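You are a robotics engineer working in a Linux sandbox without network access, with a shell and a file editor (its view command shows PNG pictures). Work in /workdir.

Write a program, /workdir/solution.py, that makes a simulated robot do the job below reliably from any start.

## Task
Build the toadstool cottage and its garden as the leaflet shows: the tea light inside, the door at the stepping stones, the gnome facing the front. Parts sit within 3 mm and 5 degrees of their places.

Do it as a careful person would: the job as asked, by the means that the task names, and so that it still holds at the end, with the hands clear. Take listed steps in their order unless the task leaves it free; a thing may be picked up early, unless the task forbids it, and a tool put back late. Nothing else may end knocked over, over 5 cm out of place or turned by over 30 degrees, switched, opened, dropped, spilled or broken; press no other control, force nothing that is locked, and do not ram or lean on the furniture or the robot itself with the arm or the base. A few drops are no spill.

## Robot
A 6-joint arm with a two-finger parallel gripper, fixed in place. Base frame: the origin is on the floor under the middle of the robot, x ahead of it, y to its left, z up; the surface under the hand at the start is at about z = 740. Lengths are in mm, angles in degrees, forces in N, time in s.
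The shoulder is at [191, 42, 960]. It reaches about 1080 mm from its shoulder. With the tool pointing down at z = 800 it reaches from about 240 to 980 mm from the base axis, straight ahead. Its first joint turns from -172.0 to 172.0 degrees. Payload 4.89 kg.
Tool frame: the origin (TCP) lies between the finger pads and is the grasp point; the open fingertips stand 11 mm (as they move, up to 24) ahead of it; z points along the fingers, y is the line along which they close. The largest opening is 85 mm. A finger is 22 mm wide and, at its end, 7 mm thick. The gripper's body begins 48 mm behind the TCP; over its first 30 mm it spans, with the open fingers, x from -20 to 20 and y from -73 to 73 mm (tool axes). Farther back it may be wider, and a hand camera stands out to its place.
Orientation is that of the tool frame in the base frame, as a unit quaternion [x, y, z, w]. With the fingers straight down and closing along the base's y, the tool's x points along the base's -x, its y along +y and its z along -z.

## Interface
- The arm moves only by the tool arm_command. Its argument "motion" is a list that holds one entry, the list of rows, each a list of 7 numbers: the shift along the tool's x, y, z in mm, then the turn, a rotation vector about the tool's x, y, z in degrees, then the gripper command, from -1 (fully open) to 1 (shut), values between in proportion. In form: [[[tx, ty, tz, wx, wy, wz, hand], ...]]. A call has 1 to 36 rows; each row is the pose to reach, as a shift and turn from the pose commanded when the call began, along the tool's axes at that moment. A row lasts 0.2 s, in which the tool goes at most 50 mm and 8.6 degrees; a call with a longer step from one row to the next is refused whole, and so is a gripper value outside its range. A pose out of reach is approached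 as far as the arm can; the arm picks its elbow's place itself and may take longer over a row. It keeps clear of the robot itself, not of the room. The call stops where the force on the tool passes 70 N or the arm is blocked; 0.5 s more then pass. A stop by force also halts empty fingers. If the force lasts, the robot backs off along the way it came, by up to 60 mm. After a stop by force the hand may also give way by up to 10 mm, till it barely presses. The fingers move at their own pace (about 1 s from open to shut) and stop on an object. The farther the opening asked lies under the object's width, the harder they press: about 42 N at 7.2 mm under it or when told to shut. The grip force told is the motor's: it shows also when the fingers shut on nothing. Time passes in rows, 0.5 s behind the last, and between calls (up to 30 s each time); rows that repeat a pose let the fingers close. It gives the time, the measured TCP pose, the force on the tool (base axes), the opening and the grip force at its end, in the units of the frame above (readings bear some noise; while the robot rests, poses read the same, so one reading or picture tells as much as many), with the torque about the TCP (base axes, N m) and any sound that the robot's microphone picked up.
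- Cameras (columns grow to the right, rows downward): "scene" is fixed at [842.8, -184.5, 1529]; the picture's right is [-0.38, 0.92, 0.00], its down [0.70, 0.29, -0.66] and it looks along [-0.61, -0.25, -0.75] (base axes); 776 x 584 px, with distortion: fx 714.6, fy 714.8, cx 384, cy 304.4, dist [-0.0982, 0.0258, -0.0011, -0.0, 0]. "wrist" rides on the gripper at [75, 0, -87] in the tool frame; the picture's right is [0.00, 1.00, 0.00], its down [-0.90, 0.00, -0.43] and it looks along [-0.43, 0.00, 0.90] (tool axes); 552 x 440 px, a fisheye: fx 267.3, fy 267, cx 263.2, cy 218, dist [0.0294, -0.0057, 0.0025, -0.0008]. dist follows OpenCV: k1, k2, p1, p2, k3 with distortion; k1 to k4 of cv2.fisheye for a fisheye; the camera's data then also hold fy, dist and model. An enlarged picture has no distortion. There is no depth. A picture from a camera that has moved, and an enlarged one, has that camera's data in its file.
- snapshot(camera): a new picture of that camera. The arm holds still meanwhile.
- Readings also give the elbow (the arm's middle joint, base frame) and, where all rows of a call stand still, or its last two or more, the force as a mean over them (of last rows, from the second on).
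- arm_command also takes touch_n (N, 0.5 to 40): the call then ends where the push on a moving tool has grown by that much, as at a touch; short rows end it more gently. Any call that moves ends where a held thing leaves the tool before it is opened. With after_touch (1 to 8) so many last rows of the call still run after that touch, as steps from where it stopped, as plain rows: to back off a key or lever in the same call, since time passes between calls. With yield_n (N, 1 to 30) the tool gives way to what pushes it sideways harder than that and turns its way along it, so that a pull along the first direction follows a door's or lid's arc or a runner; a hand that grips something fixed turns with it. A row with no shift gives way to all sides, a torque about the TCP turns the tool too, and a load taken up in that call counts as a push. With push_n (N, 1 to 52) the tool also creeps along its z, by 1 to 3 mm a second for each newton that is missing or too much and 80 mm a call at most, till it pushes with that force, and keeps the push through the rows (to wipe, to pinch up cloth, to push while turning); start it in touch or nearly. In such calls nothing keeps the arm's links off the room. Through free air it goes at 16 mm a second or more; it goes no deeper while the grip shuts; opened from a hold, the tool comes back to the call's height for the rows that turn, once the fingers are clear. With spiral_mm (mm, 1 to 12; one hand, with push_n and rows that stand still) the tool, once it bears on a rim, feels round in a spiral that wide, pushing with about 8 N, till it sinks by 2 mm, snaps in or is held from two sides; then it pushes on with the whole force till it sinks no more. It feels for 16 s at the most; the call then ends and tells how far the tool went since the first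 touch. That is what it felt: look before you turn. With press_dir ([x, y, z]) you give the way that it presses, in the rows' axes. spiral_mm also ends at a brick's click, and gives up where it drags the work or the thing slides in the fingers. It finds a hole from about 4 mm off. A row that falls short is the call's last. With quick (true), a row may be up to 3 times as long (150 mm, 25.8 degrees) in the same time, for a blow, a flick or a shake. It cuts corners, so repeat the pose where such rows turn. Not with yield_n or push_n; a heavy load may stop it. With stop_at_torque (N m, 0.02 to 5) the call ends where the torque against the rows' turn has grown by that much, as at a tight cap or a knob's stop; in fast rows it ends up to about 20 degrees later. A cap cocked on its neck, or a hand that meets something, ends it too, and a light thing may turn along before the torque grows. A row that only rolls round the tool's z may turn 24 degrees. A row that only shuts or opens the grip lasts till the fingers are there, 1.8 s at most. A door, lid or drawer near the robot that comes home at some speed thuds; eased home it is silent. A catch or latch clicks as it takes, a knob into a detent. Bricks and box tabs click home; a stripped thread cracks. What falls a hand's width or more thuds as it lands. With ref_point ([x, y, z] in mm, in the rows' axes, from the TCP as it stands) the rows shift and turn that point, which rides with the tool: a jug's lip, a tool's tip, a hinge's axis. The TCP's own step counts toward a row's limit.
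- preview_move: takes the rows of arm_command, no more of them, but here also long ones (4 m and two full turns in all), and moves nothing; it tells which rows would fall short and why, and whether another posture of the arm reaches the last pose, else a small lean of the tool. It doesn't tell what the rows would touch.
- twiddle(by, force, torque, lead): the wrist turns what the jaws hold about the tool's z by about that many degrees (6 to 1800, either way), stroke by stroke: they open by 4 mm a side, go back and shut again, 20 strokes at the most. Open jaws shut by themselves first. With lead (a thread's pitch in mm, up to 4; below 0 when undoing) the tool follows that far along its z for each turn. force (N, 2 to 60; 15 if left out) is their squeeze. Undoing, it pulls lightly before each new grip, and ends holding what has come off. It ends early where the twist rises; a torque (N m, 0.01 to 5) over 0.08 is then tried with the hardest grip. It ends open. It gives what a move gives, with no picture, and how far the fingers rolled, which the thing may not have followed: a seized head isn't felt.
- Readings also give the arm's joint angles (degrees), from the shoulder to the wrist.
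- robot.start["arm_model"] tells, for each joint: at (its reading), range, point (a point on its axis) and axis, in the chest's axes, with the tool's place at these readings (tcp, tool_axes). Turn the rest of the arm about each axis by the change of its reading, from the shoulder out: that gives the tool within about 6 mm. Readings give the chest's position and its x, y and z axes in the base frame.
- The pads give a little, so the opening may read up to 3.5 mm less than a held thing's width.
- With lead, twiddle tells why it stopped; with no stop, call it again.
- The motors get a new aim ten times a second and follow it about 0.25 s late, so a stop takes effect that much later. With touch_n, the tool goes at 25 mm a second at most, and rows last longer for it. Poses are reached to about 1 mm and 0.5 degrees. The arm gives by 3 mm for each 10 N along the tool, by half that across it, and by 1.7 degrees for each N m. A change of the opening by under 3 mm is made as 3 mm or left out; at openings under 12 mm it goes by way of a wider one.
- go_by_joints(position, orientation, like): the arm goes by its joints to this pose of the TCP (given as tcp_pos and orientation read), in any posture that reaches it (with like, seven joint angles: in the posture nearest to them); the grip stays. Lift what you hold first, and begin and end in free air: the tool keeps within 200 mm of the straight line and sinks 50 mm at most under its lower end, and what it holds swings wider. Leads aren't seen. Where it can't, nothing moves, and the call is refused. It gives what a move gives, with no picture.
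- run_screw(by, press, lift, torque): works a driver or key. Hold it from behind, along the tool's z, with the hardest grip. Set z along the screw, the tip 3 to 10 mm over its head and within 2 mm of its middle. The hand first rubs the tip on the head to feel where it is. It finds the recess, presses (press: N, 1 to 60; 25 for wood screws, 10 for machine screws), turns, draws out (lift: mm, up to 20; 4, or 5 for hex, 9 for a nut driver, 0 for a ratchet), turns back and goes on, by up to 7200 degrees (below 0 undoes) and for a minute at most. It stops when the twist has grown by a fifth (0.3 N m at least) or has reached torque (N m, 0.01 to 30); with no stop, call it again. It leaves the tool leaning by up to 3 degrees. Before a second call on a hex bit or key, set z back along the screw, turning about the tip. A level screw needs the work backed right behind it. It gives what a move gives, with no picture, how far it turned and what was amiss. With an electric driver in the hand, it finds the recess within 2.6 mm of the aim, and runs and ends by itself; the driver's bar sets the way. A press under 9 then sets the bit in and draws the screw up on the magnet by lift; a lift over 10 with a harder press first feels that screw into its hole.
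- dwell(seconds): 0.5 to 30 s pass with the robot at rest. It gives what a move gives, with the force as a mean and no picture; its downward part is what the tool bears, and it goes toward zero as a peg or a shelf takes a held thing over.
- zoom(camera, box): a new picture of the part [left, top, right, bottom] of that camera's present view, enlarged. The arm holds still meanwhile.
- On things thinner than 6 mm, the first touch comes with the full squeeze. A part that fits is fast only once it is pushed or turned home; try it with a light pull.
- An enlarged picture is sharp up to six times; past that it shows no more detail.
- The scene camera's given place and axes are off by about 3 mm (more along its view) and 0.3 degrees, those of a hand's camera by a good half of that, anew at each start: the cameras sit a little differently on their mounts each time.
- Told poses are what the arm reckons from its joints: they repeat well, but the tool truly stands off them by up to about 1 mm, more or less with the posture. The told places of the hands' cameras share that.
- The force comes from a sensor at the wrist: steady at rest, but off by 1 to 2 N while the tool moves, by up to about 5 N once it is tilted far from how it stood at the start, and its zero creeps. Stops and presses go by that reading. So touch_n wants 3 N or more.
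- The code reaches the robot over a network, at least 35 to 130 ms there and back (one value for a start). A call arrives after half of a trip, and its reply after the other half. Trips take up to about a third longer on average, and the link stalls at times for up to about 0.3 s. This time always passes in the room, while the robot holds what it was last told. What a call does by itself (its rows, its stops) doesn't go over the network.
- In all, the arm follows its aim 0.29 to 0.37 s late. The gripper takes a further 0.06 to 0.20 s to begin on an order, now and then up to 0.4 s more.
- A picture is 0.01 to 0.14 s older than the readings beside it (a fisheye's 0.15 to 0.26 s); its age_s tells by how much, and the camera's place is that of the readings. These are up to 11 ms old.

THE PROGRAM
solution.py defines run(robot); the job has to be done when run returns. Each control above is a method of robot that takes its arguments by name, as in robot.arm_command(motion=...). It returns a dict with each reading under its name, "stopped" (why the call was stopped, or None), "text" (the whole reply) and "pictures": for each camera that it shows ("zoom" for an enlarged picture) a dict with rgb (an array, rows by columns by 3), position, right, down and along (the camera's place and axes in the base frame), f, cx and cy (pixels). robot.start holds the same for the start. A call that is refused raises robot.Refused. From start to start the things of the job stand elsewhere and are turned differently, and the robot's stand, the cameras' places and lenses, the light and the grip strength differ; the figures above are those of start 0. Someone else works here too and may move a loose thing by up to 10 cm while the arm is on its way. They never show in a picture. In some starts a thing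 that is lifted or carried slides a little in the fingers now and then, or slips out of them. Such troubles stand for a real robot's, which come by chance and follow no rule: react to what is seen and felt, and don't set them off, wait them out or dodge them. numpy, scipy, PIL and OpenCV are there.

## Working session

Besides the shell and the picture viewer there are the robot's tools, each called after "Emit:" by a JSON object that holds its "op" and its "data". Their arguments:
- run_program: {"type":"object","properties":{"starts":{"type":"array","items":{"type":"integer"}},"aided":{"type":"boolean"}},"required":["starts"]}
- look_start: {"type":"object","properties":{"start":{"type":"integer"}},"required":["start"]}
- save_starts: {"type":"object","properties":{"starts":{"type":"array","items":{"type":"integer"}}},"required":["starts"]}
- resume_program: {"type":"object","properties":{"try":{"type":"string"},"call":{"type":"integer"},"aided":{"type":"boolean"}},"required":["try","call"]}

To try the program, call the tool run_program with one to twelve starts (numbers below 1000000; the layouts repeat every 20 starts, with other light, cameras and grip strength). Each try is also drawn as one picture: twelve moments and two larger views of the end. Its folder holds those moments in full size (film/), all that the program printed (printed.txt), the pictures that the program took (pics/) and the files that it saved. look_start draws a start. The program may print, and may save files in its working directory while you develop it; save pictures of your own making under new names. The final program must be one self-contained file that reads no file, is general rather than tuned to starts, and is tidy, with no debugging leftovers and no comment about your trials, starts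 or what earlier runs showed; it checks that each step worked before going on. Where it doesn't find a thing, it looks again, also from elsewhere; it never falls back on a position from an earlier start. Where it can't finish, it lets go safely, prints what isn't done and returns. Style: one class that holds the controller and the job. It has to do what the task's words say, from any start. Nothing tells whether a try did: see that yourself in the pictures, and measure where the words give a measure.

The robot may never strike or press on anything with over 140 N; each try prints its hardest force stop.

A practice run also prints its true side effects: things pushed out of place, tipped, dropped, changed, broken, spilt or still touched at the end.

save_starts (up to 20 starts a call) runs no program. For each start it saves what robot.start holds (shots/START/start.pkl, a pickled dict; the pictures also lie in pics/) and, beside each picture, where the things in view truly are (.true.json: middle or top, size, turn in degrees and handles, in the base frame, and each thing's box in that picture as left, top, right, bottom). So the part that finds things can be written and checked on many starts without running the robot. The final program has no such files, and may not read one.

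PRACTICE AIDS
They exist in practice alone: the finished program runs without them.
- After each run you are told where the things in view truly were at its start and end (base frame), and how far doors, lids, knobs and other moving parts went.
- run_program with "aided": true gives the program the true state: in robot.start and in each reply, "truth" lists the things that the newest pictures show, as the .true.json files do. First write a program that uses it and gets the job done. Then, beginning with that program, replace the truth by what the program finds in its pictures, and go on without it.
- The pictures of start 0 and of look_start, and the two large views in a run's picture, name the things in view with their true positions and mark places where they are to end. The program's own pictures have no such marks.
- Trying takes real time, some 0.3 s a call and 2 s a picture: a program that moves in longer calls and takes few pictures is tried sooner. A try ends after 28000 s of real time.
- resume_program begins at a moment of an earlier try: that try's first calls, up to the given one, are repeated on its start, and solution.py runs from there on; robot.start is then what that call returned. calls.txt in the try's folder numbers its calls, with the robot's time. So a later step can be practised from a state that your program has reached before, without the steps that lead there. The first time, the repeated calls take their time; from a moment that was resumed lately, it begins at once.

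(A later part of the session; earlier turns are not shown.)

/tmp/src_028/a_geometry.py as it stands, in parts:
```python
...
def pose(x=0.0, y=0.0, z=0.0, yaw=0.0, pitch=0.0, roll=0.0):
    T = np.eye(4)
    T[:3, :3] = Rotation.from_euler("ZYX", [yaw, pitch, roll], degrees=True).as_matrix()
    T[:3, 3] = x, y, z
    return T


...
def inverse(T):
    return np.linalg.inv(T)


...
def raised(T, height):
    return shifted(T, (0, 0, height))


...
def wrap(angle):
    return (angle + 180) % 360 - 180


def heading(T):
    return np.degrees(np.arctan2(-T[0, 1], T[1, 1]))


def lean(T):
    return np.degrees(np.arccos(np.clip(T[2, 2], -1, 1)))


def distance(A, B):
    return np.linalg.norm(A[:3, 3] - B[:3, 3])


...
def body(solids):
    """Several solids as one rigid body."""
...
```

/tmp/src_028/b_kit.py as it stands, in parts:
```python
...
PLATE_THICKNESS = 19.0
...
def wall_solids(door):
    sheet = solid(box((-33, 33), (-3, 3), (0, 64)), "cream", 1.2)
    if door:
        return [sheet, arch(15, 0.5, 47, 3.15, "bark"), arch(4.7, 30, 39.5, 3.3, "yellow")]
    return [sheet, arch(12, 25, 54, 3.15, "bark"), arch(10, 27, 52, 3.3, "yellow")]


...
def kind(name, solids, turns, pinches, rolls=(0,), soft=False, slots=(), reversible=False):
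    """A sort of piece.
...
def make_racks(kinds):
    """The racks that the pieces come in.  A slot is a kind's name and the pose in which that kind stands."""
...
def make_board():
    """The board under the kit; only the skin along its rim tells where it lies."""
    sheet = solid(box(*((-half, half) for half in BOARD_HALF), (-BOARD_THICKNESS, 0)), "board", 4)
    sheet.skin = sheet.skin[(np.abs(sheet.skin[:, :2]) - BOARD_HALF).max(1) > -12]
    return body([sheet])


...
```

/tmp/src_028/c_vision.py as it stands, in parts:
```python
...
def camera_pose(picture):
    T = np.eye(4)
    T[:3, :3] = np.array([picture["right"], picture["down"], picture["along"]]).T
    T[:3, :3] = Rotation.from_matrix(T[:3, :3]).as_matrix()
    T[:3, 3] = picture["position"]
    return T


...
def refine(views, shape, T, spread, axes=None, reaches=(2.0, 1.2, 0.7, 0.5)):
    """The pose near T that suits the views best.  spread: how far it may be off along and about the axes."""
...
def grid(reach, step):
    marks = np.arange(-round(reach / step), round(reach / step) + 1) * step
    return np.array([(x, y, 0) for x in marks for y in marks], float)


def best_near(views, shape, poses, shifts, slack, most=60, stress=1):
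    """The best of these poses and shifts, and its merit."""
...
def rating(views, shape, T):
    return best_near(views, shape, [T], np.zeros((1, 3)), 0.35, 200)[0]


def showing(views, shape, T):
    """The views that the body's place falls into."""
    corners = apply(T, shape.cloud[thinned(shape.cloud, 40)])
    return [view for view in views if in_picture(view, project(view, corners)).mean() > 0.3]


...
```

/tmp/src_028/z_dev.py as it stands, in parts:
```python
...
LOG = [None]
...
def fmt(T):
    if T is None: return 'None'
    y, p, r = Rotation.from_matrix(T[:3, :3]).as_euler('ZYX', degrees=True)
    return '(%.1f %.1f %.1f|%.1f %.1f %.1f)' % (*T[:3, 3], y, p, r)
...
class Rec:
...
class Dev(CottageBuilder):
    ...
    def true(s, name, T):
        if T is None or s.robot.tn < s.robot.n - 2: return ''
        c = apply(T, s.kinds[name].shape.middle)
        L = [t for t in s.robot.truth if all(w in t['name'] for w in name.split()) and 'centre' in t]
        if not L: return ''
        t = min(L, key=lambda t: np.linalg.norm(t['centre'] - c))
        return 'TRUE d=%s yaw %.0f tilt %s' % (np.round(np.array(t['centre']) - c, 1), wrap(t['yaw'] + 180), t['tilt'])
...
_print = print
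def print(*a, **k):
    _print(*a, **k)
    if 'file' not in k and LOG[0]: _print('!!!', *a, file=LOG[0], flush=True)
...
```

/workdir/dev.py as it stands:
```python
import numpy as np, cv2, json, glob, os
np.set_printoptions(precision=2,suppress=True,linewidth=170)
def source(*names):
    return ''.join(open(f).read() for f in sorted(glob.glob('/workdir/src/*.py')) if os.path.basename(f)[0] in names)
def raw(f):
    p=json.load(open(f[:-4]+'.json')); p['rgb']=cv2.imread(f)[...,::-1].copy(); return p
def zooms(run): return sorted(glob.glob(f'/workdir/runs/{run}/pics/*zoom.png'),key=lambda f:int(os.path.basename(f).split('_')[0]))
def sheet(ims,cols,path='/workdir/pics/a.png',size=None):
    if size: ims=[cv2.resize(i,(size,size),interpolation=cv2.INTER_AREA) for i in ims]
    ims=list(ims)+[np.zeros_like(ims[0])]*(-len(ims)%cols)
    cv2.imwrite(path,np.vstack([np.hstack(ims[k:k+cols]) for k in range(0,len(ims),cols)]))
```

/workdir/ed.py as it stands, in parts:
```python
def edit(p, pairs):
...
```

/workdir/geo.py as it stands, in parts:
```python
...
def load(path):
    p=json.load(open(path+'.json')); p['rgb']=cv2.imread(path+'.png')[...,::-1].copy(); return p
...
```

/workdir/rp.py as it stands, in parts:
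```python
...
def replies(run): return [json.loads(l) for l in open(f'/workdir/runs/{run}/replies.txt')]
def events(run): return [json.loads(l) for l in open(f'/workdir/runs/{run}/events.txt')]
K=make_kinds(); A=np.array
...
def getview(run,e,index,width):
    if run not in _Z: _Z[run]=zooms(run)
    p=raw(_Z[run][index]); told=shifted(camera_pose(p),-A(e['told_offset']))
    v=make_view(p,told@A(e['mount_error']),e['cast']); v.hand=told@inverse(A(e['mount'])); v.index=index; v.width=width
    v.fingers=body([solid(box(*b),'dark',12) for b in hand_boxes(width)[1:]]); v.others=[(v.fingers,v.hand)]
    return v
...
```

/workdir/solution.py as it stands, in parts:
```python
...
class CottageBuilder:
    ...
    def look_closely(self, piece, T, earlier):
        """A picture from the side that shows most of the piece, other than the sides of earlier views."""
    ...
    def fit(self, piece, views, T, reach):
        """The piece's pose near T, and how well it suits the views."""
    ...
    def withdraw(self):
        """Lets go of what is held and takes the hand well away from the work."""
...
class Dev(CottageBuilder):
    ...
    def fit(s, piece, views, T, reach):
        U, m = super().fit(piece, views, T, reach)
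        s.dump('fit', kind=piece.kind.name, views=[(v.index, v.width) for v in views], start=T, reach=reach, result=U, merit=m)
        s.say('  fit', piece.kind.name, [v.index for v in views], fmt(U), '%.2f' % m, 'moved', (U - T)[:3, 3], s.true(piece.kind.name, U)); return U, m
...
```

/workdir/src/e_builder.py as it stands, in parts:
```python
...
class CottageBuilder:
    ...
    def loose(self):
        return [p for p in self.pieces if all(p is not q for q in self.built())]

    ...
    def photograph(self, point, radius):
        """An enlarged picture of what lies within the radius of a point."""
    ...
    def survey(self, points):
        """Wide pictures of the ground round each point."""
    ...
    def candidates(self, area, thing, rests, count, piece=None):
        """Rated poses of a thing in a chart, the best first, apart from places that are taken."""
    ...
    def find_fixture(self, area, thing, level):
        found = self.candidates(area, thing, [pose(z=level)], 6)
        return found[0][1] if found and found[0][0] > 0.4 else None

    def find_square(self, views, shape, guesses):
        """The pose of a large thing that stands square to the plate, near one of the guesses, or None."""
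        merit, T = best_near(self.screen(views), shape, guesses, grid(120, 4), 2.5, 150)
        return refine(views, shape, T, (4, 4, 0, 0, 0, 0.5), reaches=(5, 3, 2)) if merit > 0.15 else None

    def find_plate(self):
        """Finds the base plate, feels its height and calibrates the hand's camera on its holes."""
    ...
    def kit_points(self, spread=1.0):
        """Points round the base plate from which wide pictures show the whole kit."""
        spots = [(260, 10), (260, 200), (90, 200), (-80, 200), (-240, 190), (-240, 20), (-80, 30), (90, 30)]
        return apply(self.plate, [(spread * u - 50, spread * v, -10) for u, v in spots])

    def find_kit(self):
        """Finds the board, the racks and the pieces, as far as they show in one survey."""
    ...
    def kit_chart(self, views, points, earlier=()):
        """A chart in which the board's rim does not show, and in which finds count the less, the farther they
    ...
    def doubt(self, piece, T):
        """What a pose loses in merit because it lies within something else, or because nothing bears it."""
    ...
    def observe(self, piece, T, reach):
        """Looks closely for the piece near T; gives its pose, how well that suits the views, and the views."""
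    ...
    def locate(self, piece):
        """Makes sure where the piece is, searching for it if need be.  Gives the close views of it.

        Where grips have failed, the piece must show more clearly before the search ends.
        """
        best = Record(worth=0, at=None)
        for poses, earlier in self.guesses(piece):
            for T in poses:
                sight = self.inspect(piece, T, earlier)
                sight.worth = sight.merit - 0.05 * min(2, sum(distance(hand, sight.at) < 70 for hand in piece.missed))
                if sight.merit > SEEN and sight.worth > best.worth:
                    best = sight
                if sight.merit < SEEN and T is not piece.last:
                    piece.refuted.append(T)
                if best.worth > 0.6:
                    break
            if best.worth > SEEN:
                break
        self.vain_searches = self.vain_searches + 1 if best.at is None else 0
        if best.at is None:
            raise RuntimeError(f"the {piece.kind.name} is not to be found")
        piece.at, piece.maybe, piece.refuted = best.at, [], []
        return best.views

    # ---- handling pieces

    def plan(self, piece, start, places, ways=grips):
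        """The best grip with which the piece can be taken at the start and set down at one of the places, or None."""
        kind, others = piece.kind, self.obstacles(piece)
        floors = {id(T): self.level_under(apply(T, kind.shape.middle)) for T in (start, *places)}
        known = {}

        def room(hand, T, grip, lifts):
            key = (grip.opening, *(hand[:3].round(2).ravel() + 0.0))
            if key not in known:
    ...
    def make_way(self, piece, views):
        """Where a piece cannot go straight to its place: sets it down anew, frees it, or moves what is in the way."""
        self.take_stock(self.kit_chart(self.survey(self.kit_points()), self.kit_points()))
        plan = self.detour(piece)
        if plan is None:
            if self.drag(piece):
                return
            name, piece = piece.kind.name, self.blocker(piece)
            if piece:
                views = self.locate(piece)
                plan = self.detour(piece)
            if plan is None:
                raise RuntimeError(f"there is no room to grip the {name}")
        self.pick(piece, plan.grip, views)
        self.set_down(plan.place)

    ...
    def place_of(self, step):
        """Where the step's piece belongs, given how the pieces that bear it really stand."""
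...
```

```bash
cd /workdir; cat > off.py <<'E'
from dev import *
import sys
exec(source(*'abcdez'))
LOG[0]=sys.stdout
class Fake:
    replay=1; Refused=KeyError
    def __init__(s,run):
        st=json.loads(open('runs/031_start2004/replies.txt').readline())[2]
        st['pictures']={c:raw(f'runs/{run}/pics/000_{c}.png') for c in ('scene','wrist')}
        s.start=st; s.z=zooms(run); s.k=0
    def zoom(s,**k):
        s.k+=1; return {'pictures':{'zoom':raw(s.z[s.k-1])}}
class Off(Dev):
    def look_from(s,viewpoints,point,radius):
        f=s.robot.r
        s.hand=camera_pose(raw(f.z[f.k]))@inverse(s.mount)
        return s.photograph(point,radius)
    def feel_level(s,p): return 765.2
def start(run):
    f=Fake(run); b=Off(Rec(f))
    b.mount=np.array(json.loads(open('runs/031_start2004/events.txt').readline())['mount'])
    b.find_plate(); b.find_kit()
    return b
if __name__=='__main__':
    b=start(sys.argv[1])
    print('leaflet',fmt(b.leaflet))
    for name,T in b.slots:
        if 'wall' in name: print('slot',name,fmt(T))
    for p in b.pieces: print('piece',p.kind.name,fmt(p.at))
    b.robot.r.k=55; b.robot.zooms=55
    p=min((p for p in b.pieces if p.kind.name=='window wall'),key=lambda p:distance(p.at,b.plate))
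    s=b.observe(p,p.at,8); print(s.merit,b.doubt(p,s.at))
E
python off.py 030_start2004 2>&1 | cut -c1-200
```

```text
   1     0   cand 131 0.6s 0.78(372.7 -665.6 765.7|0.1 0.0 0.0)
   1     0   square (-45.9 74.2 0.0|0.5 0.0 0.0)
   7     0 plate (374.4 -666.2 765.2|0.1 0.0 0.0) mount (1.2 1.7 -2.2|-0.0 0.0 -0.0) [-75.07   0.11  86.95] [0. 0. 0.] [ 0.01 -0.05  4.44]
  15     0   square (-52.2 -15.2 0.0|0.1 0.0 0.0)
  15     0   cand 150 4.3s 0.65(466.2 -447.8 746.2|0.3 0.0 0.0) 0.45(489.9 -447.8 746.2|0.1 0.0 0.0)
  15     0   cand 105 1.8s 0.69(517.0 -526.1 746.2|-179.8 0.0 0.0)
  15     0   cand 93 2.8s 0.45(547.4 -676.5 746.2|0.3 0.0 0.0) 0.32(547.2 -638.4 746.2|0.2 0.0 0.0)
  15     0   cand 71 1.2s 0.85(96.7 -492.4 746.2|0.2 0.0 0.0)
  15     0   cand roof 1.5s 0.83(104.0 -667.4 746.2|-179.7 0.0 0.0)
  15     0   cand window wall 0.5s 0.70(546.5 -651.7 749.7|-0.8 0.0 0.0)
  15     0   cand tea light 0.2s 0.81(366.9 -518.6 746.0|0.0 0.0 0.0)
  15     0   cand large fir tier 0.2s 0.85(291.9 -514.7 746.8|0.0 0.0 0.0)
  15     0   cand middle fir tier 0.1s 0.85(209.9 -515.1 746.5|0.0 0.0 0.0)
  15     0   cand top fir tier 0.1s 0.77(406.2 -399.4 750.4|0.0 0.0 0.0)
  15     0   cand gnome 0.6s 0.74(430.9 -489.4 742.2|-169.9 0.0 0.0)
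  15     0   cand smoke puff 0.6s 0.74(577.9 -578.8 747.2|-45.3 0.0 0.0)
  15     0   stock []
  15     0 unseen []
leaflet (327.0 -771.4 746.7|0.5 0.0 0.0)
!!! leaflet (327.0 -771.4 746.7|0.5 0.0 0.0)
slot door wall (547.1 -619.5 749.2|0.3 0.0 0.0)
!!! slot door wall (547.1 -619.5 749.2|0.3 0.0 0.0)
slot window wall (547.3 -657.5 749.2|0.3 0.0 0.0)
!!! slot window wall (547.3 -657.5 749.2|0.3 0.0 0.0)
slot window wall (547.5 -695.5 749.2|0.3 0.0 0.0)
!!! slot window wall (547.5 -695.5 749.2|0.3 0.0 0.0)
slot window wall (547.6 -733.5 749.2|0.3 0.0 0.0)
!!! slot window wall (547.6 -733.5 749.2|0.3 0.0 0.0)
piece post (592.0 -525.7 749.2|-179.8 0.0 0.0)
!!! piece post (592.0 -525.7 749.2|-179.8 0.0 0.0)
piece post (542.0 -526.0 749.2|-179.8 0.0 0.0)
!!! piece post (542.0 -526.0 749.2|-179.8 0.0 0.0)
piece post (492.0 -526.2 749.2|-179.8 0.0 0.0)
!!! piece post (492.0 -526.2 749.2|-179.8 0.0 0.0)
piece post (442.0 -526.4 749.2|-179.8 0.0 0.0)
!!! piece post (442.0 -526.4 749.2|-179.8 0.0 0.0)
piece tea light (366.9 -518.6 746.0|0.0 0.0 0.0)
!!! piece tea light (366.9 -518.6 746.0|0.0 0.0 0.0)
piece window wall (547.5 -695.5 749.2|0.3 0.0 0.0)
!!! piece window wall (547.5 -695.5 749.2|0.3 0.0 0.0)
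piece window wall (547.6 -733.5 749.2|0.3 0.0 0.0)
!!! piece window wall (547.6 -733.5 749.2|0.3 0.0 0.0)
piece window wall (546.5 -651.7 749.7|-0.8 0.0 0.0)
!!! piece window wall (546.5 -651.7 749.7|-0.8 0.0 0.0)
piece door wall (547.1 -619.5 749.2|0.3 0.0 0.0)
!!! piece door wall (547.1 -619.5 749.2|0.3 0.0 0.0)
piece ceiling frame (96.7 -492.4 755.2|0.2 0.0 0.0)
!!! piece ceiling frame (96.7 -492.4 755.2|0.2 0.0 0.0)
piece roof (104.0 -667.4 746.2|-179.7 0.0 0.0)
!!! piece roof (104.0 -667.4 746.2|-179.7 0.0 0.0)
piece smoke puff (577.9 -578.8 747.2|-45.3 0.0 0.0)
!!! piece smoke puff (577.9 -578.8 747.2|-45.3 0.0 0.0)
piece fir trunk (591.1 -447.1 749.2|0.3 0.0 0.0)
!!! piece fir trunk (591.1 -447.1 749.2|0.3 0.0 0.0)
piece large fir tier (291.9 -514.7 746.8|0.0 0.0 0.0)
!!! piece large fir tier (291.9 -514.7 746.8|0.0 0.0 0.0)
piece middle fir tier (209.9 -515.1 746.5|0.0 0.0 0.0)
!!! piece middle fir tier (209.9 -515.1 746.5|0.0 0.0 0.0)
piece top fir tier (406.2 -399.4 750.4|0.0 0.0 0.0)
!!! piece top fir tier (406.2 -399.4 750.4|0.0 0.0 0.0)
piece fence (355.2 -448.4 749.2|0.3 0.0 0.0)
!!! piece fence (355.2 -448.4 749.2|0.3 0.0 0.0)
piece fence (433.2 -447.9 749.2|0.3 0.0 0.0)
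!!! piece fence (433.2 -447.9 749.2|0.3 0.0 0.0)
piece gnome (430.9 -489.4 742.2|-169.9 0.0 0.0)
!!! piece gnome (430.9 -489.4 742.2|-169.9 0.0 0.0)
  16     0   fit window wall [55] (547.3 -652.6 748.1|-0.2 0.6 -0.8) 0.76 moved [ 0.74 -0.9  -1.58] 
  17     0   fit window wall [55, 56] (547.2 -652.5 748.0|0.1 0.0 -0.7) 0.78 moved [-0.07  0.09 -0.07] 
0.7845948069514519 0.15
!!! 0.7845948069514519 0.15
```

```bash
cd /workdir; cat > t40.py <<'E'
from rp import *
import glob,os
def doorness(views,T):
    """mean bark / cream likeness at the lower arch"""
    out=[]
    for name in ('door wall','window wall'):
        out.append(rating(views,K[name].shape,T))
    marks=[body(wall_solids(d)[1:]) for d in (True,False)]
    return out+[rating(views,m,T) for m in marks]
rows=[]
for d in sorted(glob.glob('runs/02[2-6]_*/events.txt')):
    run=d.split('/')[1]; last={}
    for e in events(run):
        if e['ev']=='fit' and 'wall' in e['kind'] and len(e['views'])>=2 and e['merit']>0.5 and all(w>60 for _,w in e['views']):
            key=tuple(i for i,_ in e['views'])
            if key in last: continue
            last[key]=1
            T=A(e['result']); views=[getview(run,e,i,w) for i,w in e['views']]
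            others=[(K[n].shape,A(U)) for n,U in e['pieces'] if U is not None and distance(A(U),T)>10]
            for v in views: v.others=v.others+others
            r=doorness(views,T); s=1 if e['kind']=='door wall' else -1
            rows.append((s*(r[0]-r[1]),s*(r[2]-r[3]),run,e['kind'],key,fmt(T),np.round(r,2)))
print(len(rows))
for k in (0,1):
    rows.sort(key=lambda r:r[k]); print(np.percentile([r[k] for r in rows],[0,1,5,25,50,75,100]))
    for r in rows[:8]: print('%.3f %.3f'%r[:2],*r[2:])
E
time timeout 250 python t40.py
```

```text
557
[-0.14 -0.1   0.04  0.08  0.16  0.22  0.31]
-0.143 -0.209 024_start85 window wall (292, 293) (544.8 -612.1 749.9|-179.7 0.0 0.0) [0.62 0.47 0.38 0.17]
-0.121 -0.203 024_start85 window wall (282, 283) (544.9 -612.0 749.9|-179.9 0.0 0.0) [0.61 0.49 0.37 0.16]
-0.121 -0.199 024_start85 window wall (222, 223) (545.0 -611.8 749.9|-179.9 0.0 0.0) [0.61 0.48 0.36 0.16]
-0.118 -0.188 024_start85 window wall (242, 243) (545.0 -611.9 749.9|-179.9 0.0 0.0) [0.61 0.5  0.37 0.18]
-0.117 -0.187 024_start85 window wall (212, 213) (544.8 -611.9 749.9|-179.8 0.0 0.0) [0.6  0.48 0.36 0.17]
-0.104 -0.185 024_start85 window wall (262, 263) (545.1 -611.9 749.9|-179.6 0.0 0.0) [0.62 0.51 0.37 0.18]
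-0.096 -0.151 024_start85 window wall (252, 253) (545.0 -611.7 749.9|-179.8 0.0 0.0) [0.59 0.5  0.36 0.21]
-0.082 -0.167 024_start85 window wall (202, 203) (544.6 -612.0 749.9|179.7 0.0 0.0) [0.57 0.48 0.36 0.2 ]
[-0.21 -0.19  0.02  0.07  0.21  0.34  0.58]
-0.143 -0.209 024_start85 window wall (292, 293) (544.8 -612.1 749.9|-179.7 0.0 0.0) [0.62 0.47 0.38 0.17]
-0.121 -0.203 024_start85 window wall (282, 283) (544.9 -612.0 749.9|-179.9 0.0 0.0) [0.61 0.49 0.37 0.16]
-0.121 -0.199 024_start85 window wall (222, 223) (545.0 -611.8 749.9|-179.9 0.0 0.0) [0.61 0.48 0.36 0.16]
-0.118 -0.188 024_start85 window wall (242, 243) (545.0 -611.9 749.9|-179.9 0.0 0.0) [0.61 0.5  0.37 0.18]
0.090 -0.187 024_start82 window wall (144, 145, 146) (495.4 -660.1 814.1|-1.5 1.9 174.7) [0.52 0.61 0.19 0.  ]
-0.117 -0.187 024_start85 window wall (212, 213) (544.8 -611.9 749.9|-179.8 0.0 0.0) [0.6  0.48 0.36 0.17]
-0.104 -0.185 024_start85 window wall (262, 263) (545.1 -611.9 749.9|-179.6 0.0 0.0) [0.62 0.51 0.37 0.18]
0.052 -0.170 024_start82 window wall (155, 156, 157) (494.3 -661.4 813.1|0.3 0.0 179.5) [0.55 0.6  0.34 0.17]
real	3m9.056s
user	3m7.488s
sys	0m0.980s
```

```bash
cd /workdir; ls runs | awk -F_ '{print $1}' | uniq -c | tail -22 | tr '\n' ' '; ls shots | tr '\n' ' '; ls shots/0 shots/0/pics; cat ed.py
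```

```text
      1 010       1 011       1 012       2 013       1 014       4 015       8 016       2 017       1 018       3 019      10 020       6 021       7 022       7 023       6 024       7 025       6 026       2 027       7 028       7 029       6 030       1 031 0 1 10 11 12 13 14 15 16 17 18 19 2 3 4 5 6 7 8 9 shots/0:
pics
start.pkl

shots/0/pics:
000_scene.json
000_scene.png
000_scene.true.json
000_wrist.json
000_wrist.png
000_wrist.true.json
def edit(p, pairs):
    p='/workdir/src/'+p if '/' not in p else p
    s=open(p).read()
    for a,b in pairs:
        if isinstance(a,tuple):
            i=s.index(a[0]); j=s.index(a[1],i) if a[1] else len(s); s=s[:i]+b+s[j:]
        else:
            assert a in s,(p,a); s=s.replace(a,b)
    open(p,'w').write(s)
```

```bash
cd /workdir; python - <<'E'
from ed import edit
edit('e_builder.py',[
('''        found = self.candidates(area, thing, [pose(z=level)], 6)
        return found[0][1] if found and found[0][0] > 0.4 else None
''','''        """The pose of the plate or a rack, or None.  A row of like pieces fits in many ways: all near ones are tried."""
        found = self.candidates(area, thing, [pose(z=level)], 6)
        if not found:
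            return None
        views, T = showing(area.views, thing.shape, found[0][1]), found[0][1]
        for turn in (0, 180):
            U = best_near(views, thing.shape, [T @ pose(yaw=turn)], grid(45, 1.5), 0.8, 200)[1]
            U = refine(views, thing.shape, U, (2, 2, 0, 0, 0, 2), reaches=(3, 1.5, 1))
            found.append((rating(views, thing.shape, U), U))
        merit, T = max(found, key=lambda item: item[0])
        return T if merit > 0.4 else None
''')])
E
cat > t41.py <<'E'
from off import *
import time
LOG[0]=open(os.devnull,'w')
def go(run):
    b=Off(Rec(Fake(run)))
    b.mount=np.array(json.loads(open('runs/031_start2004/events.txt').readline())['mount'])
    b.find_plate()
    b.first_views = b.survey(b.kit_points())
    middle = raised(b.plate, -PLATE_THICKNESS)
    b.board = b.find_square(b.first_views, make_board(), [middle, middle @ pose(yaw=90)])
    area = b.kit_chart(b.first_views, b.kit_points())
    out=[]
    old=Off.candidates
    for k,rack in enumerate(make_racks(b.kinds)):
        if k not in WHICH: continue
        got=[]
        def cand(s,*a): got[:]=old(s,*a); return list(got)
        Off.candidates=cand
        T=b.find_fixture(area,rack,b.floor); Off.candidates=old
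        f=lambda T:'%.2f(%.1f %.1f|%.0f)'%(rating(showing(area.views,rack.shape,T),rack.shape,T),*(inverse(b.plate)@T)[:2,3],heading(inverse(b.plate)@T))
        out.append(f(got[0][1])+' -> '+(f(T) if T is not None else 'None'))
        if k==2: out[-1]+=' flip '+f(T@pose(yaw=180))
        b.fixtures.append((rack.bare,T))
    sys.stdout.write(run+' '+' || '.join(out)+'\n'); sys.stdout.flush()
WHICH=[int(c) for c in sys.argv[1]]
for run in sys.argv[2:]:
    try: go(os.path.basename(run))
    except Exception as e: sys.stdout.write(run+' ERR '+repr(e)[:80]+'\n')
E
export OMP_NUM_THREADS=1 OPENBLAS_NUM_THREADS=1
(timeout 170 python t41.py 2 runs/030_* runs/029_* runs/028_* runs/024_* runs/025_* > /tmp/r1.txt 2>&1 &) ; timeout 170 python t41.py 0123 runs/030_start2004 runs/024_start85 runs/029_* > /tmp/r2.txt 2>&1; cat /tmp/r1.txt /tmp/r2.txt
```

```text
030_start2004 0.48(173.0 -10.5|0) -> 0.76(172.7 -4.8|0) flip 0.66(172.7 -4.8|-180)
030_start2006 0.77(173.2 -5.2|-0) -> 0.77(173.2 -5.2|-0) flip 0.68(173.2 -5.2|180)
030_start2009 0.78(172.7 -4.7|0) -> 0.78(172.7 -4.7|0) flip 0.68(172.7 -4.7|-180)
030_start2015 0.78(172.8 -5.1|-0) -> 0.78(172.8 -5.1|-0) flip 0.68(172.8 -5.1|180)
030_start2016 0.76(172.7 -4.3|0) -> 0.76(172.7 -4.3|0) flip 0.68(172.7 -4.3|-180)
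030_start2018 0.79(173.0 -4.9|-0) -> 0.79(173.0 -4.9|-0) flip 0.69(173.0 -4.9|180)
029_start2002 0.76(172.7 -4.5|0) -> 0.76(172.7 -4.5|0) flip 0.69(172.7 -4.5|-180)
029_start2003 0.78(173.2 -4.8|-0) -> 0.78(173.0 -4.9|-0) flip 0.70(173.0 -4.9|180)
029_start2007 0.77(172.8 -5.0|-0) -> 0.77(172.8 -5.0|-0) flip 0.68(172.8 -5.0|180)
029_start2010 0.78(172.8 -4.4|0) -> 0.78(172.8 -4.4|0) flip 0.69(172.8 -4.4|-180)
029_start2012 0.77(172.7 -4.6|0) -> 0.77(172.7 -4.6|0) flip 0.67(172.7 -4.6|-180)
029_start2013 0.77(172.9 -4.7|-0) -> 0.77(172.9 -4.7|-0) flip 0.69(172.9 -4.7|180)
029_start2017 0.78(172.8 -5.2|-0) -> 0.78(172.8 -5.2|-0) flip 0.67(172.8 -5.2|180)
028_start2000 0.77(172.6 -4.9|-0) -> 0.77(172.6 -4.9|-0) flip 0.69(172.6 -4.9|180)
028_start2001 0.77(172.7 -4.6|0) -> 0.77(172.7 -4.6|0) flip 0.68(172.7 -4.6|-180)
028_start2005 0.77(172.6 -4.6|0) -> 0.77(172.6 -4.6|0) flip 0.67(172.6 -4.6|-180)
028_start2008 0.77(172.9 -4.6|0) -> 0.77(172.9 -4.6|0) flip 0.68(172.9 -4.6|-180)
030_start2004 0.65(92.0 218.3|0) -> 0.65(92.0 218.3|0) || 0.71(142.7 140.0|-180) -> 0.72(142.6 139.9|-180) || 0.48(173.0 -10.5|0) -> 0.76(172.7 -4.8|0) flip 0.66(172.7 -4.8|-180) || 0.85(-277.5 174.2|0) -> 0.85(-277.5 174.2|0)
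024_start85 0.65(92.6 217.9|0) -> 0.65(92.6 217.9|0) || 0.71(142.8 139.8|0) -> 0.71(142.8 139.8|0) || 0.76(172.7 -5.0|-0) -> 0.76(172.7 -5.0|-0) flip 0.67(172.7 -5.0|180) || 0.86(-277.4 174.8|0) -> 0.86(-277.4 174.8|0)
029_start2002 0.61(91.9 218.1|0) -> 0.61(91.9 218.1|0) || 0.73(142.2 139.8|0) -> 0.73(142.2 139.8|0) || 0.76(172.7 -4.5|0) -> 0.76(172.7 -4.5|0) flip 0.69(172.7 -4.5|-180) || 0.87(-278.0 174.3|-180) -> 0.86(-278.1 174.4|0)
029_start2003 0.65(92.8 217.8|0) -> 0.65(92.8 217.8|0) || 0.74(142.9 140.0|-0) -> 0.74(142.9 140.0|-0) || 0.78(173.2 -4.8|-0) -> 0.78(173.0 -4.9|-0) flip 0.70(173.0 -4.9|180) || 0.83(-277.1 174.9|0) -> 0.83(-277.1 174.9|-180)
029_start2007 0.62(92.7 217.8|-0) -> 0.62(92.7 217.8|-0) || 0.72(142.8 139.9|180) -> 0.72(142.8 139.9|180) || 0.77(172.8 -5.0|-0) -> 0.77(172.8 -5.0|-0) flip 0.68(172.8 -5.0|180) || 0.86(-277.3 175.0|0) -> 0.86(-277.3 175.0|0)
029_start2010 0.62(92.6 218.4|0) -> 0.62(92.6 218.4|0) || 0.72(142.6 140.2|0) -> 0.72(142.6 140.2|0) || 0.78(172.8 -4.4|0) -> 0.78(172.8 -4.4|0) flip 0.69(172.8 -4.4|-180) || 0.82(-277.6 174.8|0) -> 0.82(-277.6 174.8|0)
029_start2012 0.61(92.7 218.3|0) -> 0.61(92.7 218.3|0) || 0.71(142.8 140.2|-180) -> 0.72(142.8 140.2|0) || 0.77(172.7 -4.6|0) -> 0.77(172.7 -4.6|0) flip 0.67(172.7 -4.6|-180) || 0.85(-277.1 175.0|0) -> 0.85(-277.1 175.0|0)
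029_start2013 0.64(92.7 218.0|0) -> 0.64(92.7 218.0|0) || 0.74(142.9 140.2|-0) -> 0.74(142.9 140.2|-0) || 0.77(172.9 -4.7|-0) -> 0.77(172.9 -4.7|-0) flip 0.69(172.9 -4.7|180) || 0.87(-277.2 175.3|0) -> 0.87(-277.2 175.3|0)
```

```bash
cd /workdir; pkill -f t41.py; python - <<'E'
from ed import edit
edit('e_builder.py',[
('''        return best.views

''','''        return best.views

    def check_sort(self, piece, views):
        """Standing walls differ only by door or window: where the views show the other sort, two trade names."""
        for other in self.loose():
            twins = other.kind.name in piece.kind.slots and piece.kind.name in other.kind.slots
            if twins and other.kind is not piece.kind and lean(piece.at) < 10:
                if rating(views, other.kind.shape, piece.at) > rating(views, piece.kind.shape, piece.at) + 0.03:
                    piece.kind, other.kind = other.kind, piece.kind
                    raise RuntimeError(f"this is a {piece.kind.name}, not a {other.kind.name}")

'''),
('''        views = self.locate(piece)
        place = self.place_of(step)
''','''        views = self.locate(piece)
        self.check_sort(piece, views)
        place = self.place_of(step)
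''')])
E
cat > t42.py <<'E'
from off import *
LOG[0]=open(os.devnull,'w')
b=start('030_start2004')
W=[p for p in b.pieces if 'wall' in p.kind.name]
D=W[3]; at=[p.at.copy() for p in W]
def test(k,p):
    b.robot.r.k=k; s=b.observe(p,p.at,8); p.at=s.at
    r=[rating(s.views,b.kinds[n].shape,s.at) for n in('window wall','door wall')]
    try: b.check_sort(p,s.views); res='ok'
    except RuntimeError as e: res=str(e)
    _print(k,fmt(s.at),np.round(r,2),res,[q.kind.name for q in W])
for k,i in ((55,0),(61,0),(90,0),(103,1),(93,3),(111,3)): test(k,W[i])
W[0].kind,W[3].kind=W[3].kind,W[0].kind
test(111,W[3])
W[0].kind,W[3].kind=W[3].kind,W[0].kind
test(93,W[3])
E
python t42.py &
cat > t43.py <<'E'
from rp import *
import glob
def truth(n):
    for c in ('scene','wrist'):
        for t in json.load(open(f'shots/{n%20}/pics/000_{c}.true.json')):
            if 'puff' in t['name']: return t
errs=[]
for d in sorted(glob.glob('runs/02[0-7]_*/events.txt')):
    run=d.split('/')[1]; t=truth(int(run.split('start')[1]))
    if t is None: continue
    c=A(t.get('centre',t.get('middle')))
    fs=[e for e in events(run) if e['ev']=='fit' and e['kind']=='smoke puff' and np.linalg.norm(A(e['result'])[:2,3]-c[:2])<8 and lean(A(e['result']))<5]
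    if not fs: continue
    es=[wrap(heading(A(e['result']))-(t['yaw']+180)) for e in fs[:4]]
    post=[e for e in events(run) if e['ev']=='fit' and e['kind']=='smoke puff' and A(e['result'])[2,3]>880]
    print(run,'true %.0f'%wrap(t['yaw']+180),np.round(es,1),'after',np.round([heading(A(e['result'])) for e in post],1))
    if len(es)==4 and abs(es[3])<20: errs.append(es[3])
print(len(errs),np.mean(errs),np.std(errs))
E
python t43.py; wait
```

```text
Traceback (most recent call last):
  File "/workdir/t43.py", line 9, in <module>
    run=d.split('/')[1]; t=truth(int(run.split('start')[1]))
                           ~~~~~^^^^^^^^^^^^^^^^^^^^^^^^^^^^
  File "/workdir/t43.py", line 6, in truth
    if 'puff' in t['name']: return t
                 ~^^^^^^^^
TypeError: string indices must be integers, not 'str'
Traceback (most recent call last):
  File "/workdir/t42.py", line 12, in <module>
    for k,i in ((55,0),(61,0),(90,0),(103,1),(93,3),(111,3)): test(k,W[i])
                                                              ~~~~^^^^^^^^
  File "/workdir/t42.py", line 11, in test
    _print(k,fmt(s.at),np.round(r,2),res,[q.kind.name for q in W])
    ^^^^^^
NameError: name '_print' is not defined. Did you mean: 'print'?
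```

```bash
cd /workdir; head -c 900 shots/0/pics/000_scene.true.json; echo; sed -i 's/_print(/print(/' t42.py; sed -i "s/json.load(open(f'shots\/{n%20}\/pics\/000_{c}.true.json')):/[t for v in json.load(open(f'shots\/{n%20}\/pics\/000_{c}.true.json')).values() if isinstance(v,list) for t in v if isinstance(t,dict)]:/" t43.py; python t42.py & python t43.py; wait
```

```text
{"time_s": 0.0, "things": [{"name": "grooved corner post", "centre": [539.0, -424.0, 794.0], "size": [18.0, 18.0, 87.0], "yaw": -180.0, "tilt": 0, "foot_top_z": [751.0, 838.0], "box": [275, 465, 302, 510]}, {"name": "grooved corner post", "centre": [489.0, -424.0, 794.0], "size": [18.0, 18.0, 87.0], "yaw": -180.0, "tilt": 0, "foot_top_z": [751.0, 838.0], "box": [295, 428, 320, 474]}, {"name": "grooved corner post", "centre": [439.0, -424.0, 794.0], "size": [18.0, 18.0, 87.0], "yaw": -180.0, "tilt": 0, "foot_top_z": [751.0, 838.0], "box": [315, 395, 338, 441]}, {"name": "grooved corner post", "centre": [389.0, -425.0, 794.0], "size": [18.0, 18.0, 87.0], "yaw": -180.0, "tilt": 0, "foot_top_z": [751.0, 838.0], "box": [332, 364, 353, 409]}, {"name": "battery tea light", "centre": [331.0, -431.0, 764.0], "size": [37.0, 37.0, 34.0], "yaw": 171.0, "tilt": 0, "foot_top_z": [747.0, 781.0], "box":
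020_start1 true 48 [ 4.3  1.3 -1.8 -1.7] after [2.4 4.3 3.5]
020_start10 true 175 [-18.6   3.1  -2.2   0.8] after [-0.1  6.9  1.7]
020_start2 true 145 [-3.5 -9.  -3.8 -3.2] after [ 7.9 24.9 26.7]
020_start5 true 129 [-3.2 -1.1  9.3  6.4] after [-1.1  0.6  5.5]
020_start6 true -93 [-1.7 -3.  -1.4  2.1] after [1.2 2.3 1. ]
020_start8 true -34 [1.1 2.5 1.9 2.2] after [-3.1 -4.8 -4.7]
022_start43 true 7 [-5.7 -1.4 -1.5 -2.5] after [ 2.5 11.6  8.4]
022_start44 true -43 [-11.3   1.2   5.4   1.2] after [1.9 4.3 2.2]
022_start47 true -66 [-4.8 -3.4 -2.9  3.9] after [-3.2 -6.3 -5. ]
022_start49 true -80 [-1.9 -6.5  2.   0.3] after [1.8 7.9 8.1]
022_start51 true 101 [ 4.9 -2.4  2.4  0.9] after [10.7 14.4  8.7]
022_start52 true 142 [ -6.7 -14.1  -2.8  -3.6] after [14.5 27.1 30.2]
023_start60 true 64 [-9.8  2.6  6.2  7.8] after [-5.9 -9.1 -9.1]
023_start73 true -157 [-17.1   0.4   1.8   3.4] after [ 9.5 12.2  5.6]
023_start74 true -130 [-5.5 -5.6  7.8  4.6] after [-0.3  4.4 -5.8]
023_start75 true -104 [8.  9.4 7.9 3.9] after [5.  3.  0.8]
023_start76 true -79 [-19.8  -4.3  -5.8  -4.7] after [ 5.7  9.  16.5]
023_start77 true 39 [15.5  3.3  0.8  1.4] after [9.2 7.9 6.9]
023_start78 true 125 [-1.6 12.5  1.8  3.2] after [10.8  8.9  0.8]
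024_start81 true 48 [-3.8 -0.9 -0.8  1.3] after [-0.7  1.9  9. ]
024_start85 true 129 [15.7 12.2 11.7  9.1] after [12.5 14.3  6.8]
024_start86 true -93 [ 2.  -0.4  3.   1.7] after [10.4  8.1  3.8]
024_start88 true -34 [-11.1   5.9   5.8   3.7] after [-1.4  0.4  0.9]
025_start1002 true 145 [13.9 -1.6 -4.1 -7.5] after [15.4 16.2 14.2]
025_start1003 true 7 [-2.8 -2.6  0.8  1.1] after [-0.2  4.6 -2.2]
025_start1006 true -93 [23.5 -8.3 -1.5 -2. ] after [0.4 4.7 4.9]
025_start1009 true -80 [ 7.2 -0.  -4.9 -3. ] after [3.9 6.4 5.1]
025_start1012 true 142 [-9.  -2.  -1.9  0.7] after [2.1 4.2 3.3]
025_start1019 true -86 [88.2] after [-0.8 -3.1  1.4]
026_start103 true 7 [-2.4 -2.4 -1.3 -1.7] after [ 5.6 13.7 14.1]
026_start113 true -157 [-16.7   0.8   2.3  -0.3] after []
026_start114 true -130 [-1.3  1.8  8.  -2.8] after []
026_start116 true -79 [-25.4   0.5  -8.5  -3.2] after [-3.4 -3.6 -5.7]
026_start91 true 101 [-54.7   4.5   4.5   4.6] after [ 3.5  3.7 -3.1]
027_start107 true -66 [-6.8 10.9  1.   1.4] after []
027_start113 true -157 [ -7.6 -10.3   4.8   2.6] after []
35 0.9069411780386417 3.5345672627298765
55 (547.3 -651.6 749.2|-0.8 0.0 0.0) [0.76 0.62] ok ['window wall', 'window wall', 'window wall', 'door wall']
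61 (547.0 -651.7 749.2|-0.5 0.0 0.0) [0.75 0.61] ok ['window wall', 'window wall', 'window wall', 'door wall']
90 (547.3 -651.7 749.2|-1.0 0.0 0.0) [0.75 0.62] ok ['window wall', 'window wall', 'window wall', 'door wall']
103 (547.1 -689.6 749.2|-0.3 0.0 0.0) [0.63 0.52] ok ['window wall', 'window wall', 'window wall', 'door wall']
93 (547.2 -613.8 749.2|-0.8 0.0 0.0) [0.53 0.68] ok ['window wall', 'window wall', 'window wall', 'door wall']
111 (547.5 -613.0 749.2|-0.0 0.0 0.0) [0.6 0.7] ok ['window wall', 'window wall', 'window wall', 'door wall']
111 (547.3 -613.1 749.2|0.7 0.0 0.0) [0.6 0.7] this is a door wall, not a window wall ['window wall', 'window wall', 'window wall', 'door wall']
93 (547.4 -613.2 749.2|0.1 0.0 0.0) [0.6  0.69] this is a door wall, not a window wall ['window wall', 'window wall', 'window wall', 'door wall']
```

```bash
cd /workdir; cat > x_puff.py <<'E'

def _run(s):
    s.find_plate(); s.find_kit()
    p = next(p for p in s.pieces if p.kind.name == 'smoke puff')
    views = s.locate(p)
    while len(views) < 12:
        view = s.look_closely(p, p.at, views)
        if view is None: break
        views.append(view)
        p.at = s.fit(p, views, p.at, 0)[0]
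    s.withdraw()
Dev.run = _run
E
cat src/*.py x_puff.py > solution.py
```

```text
(no output)
```

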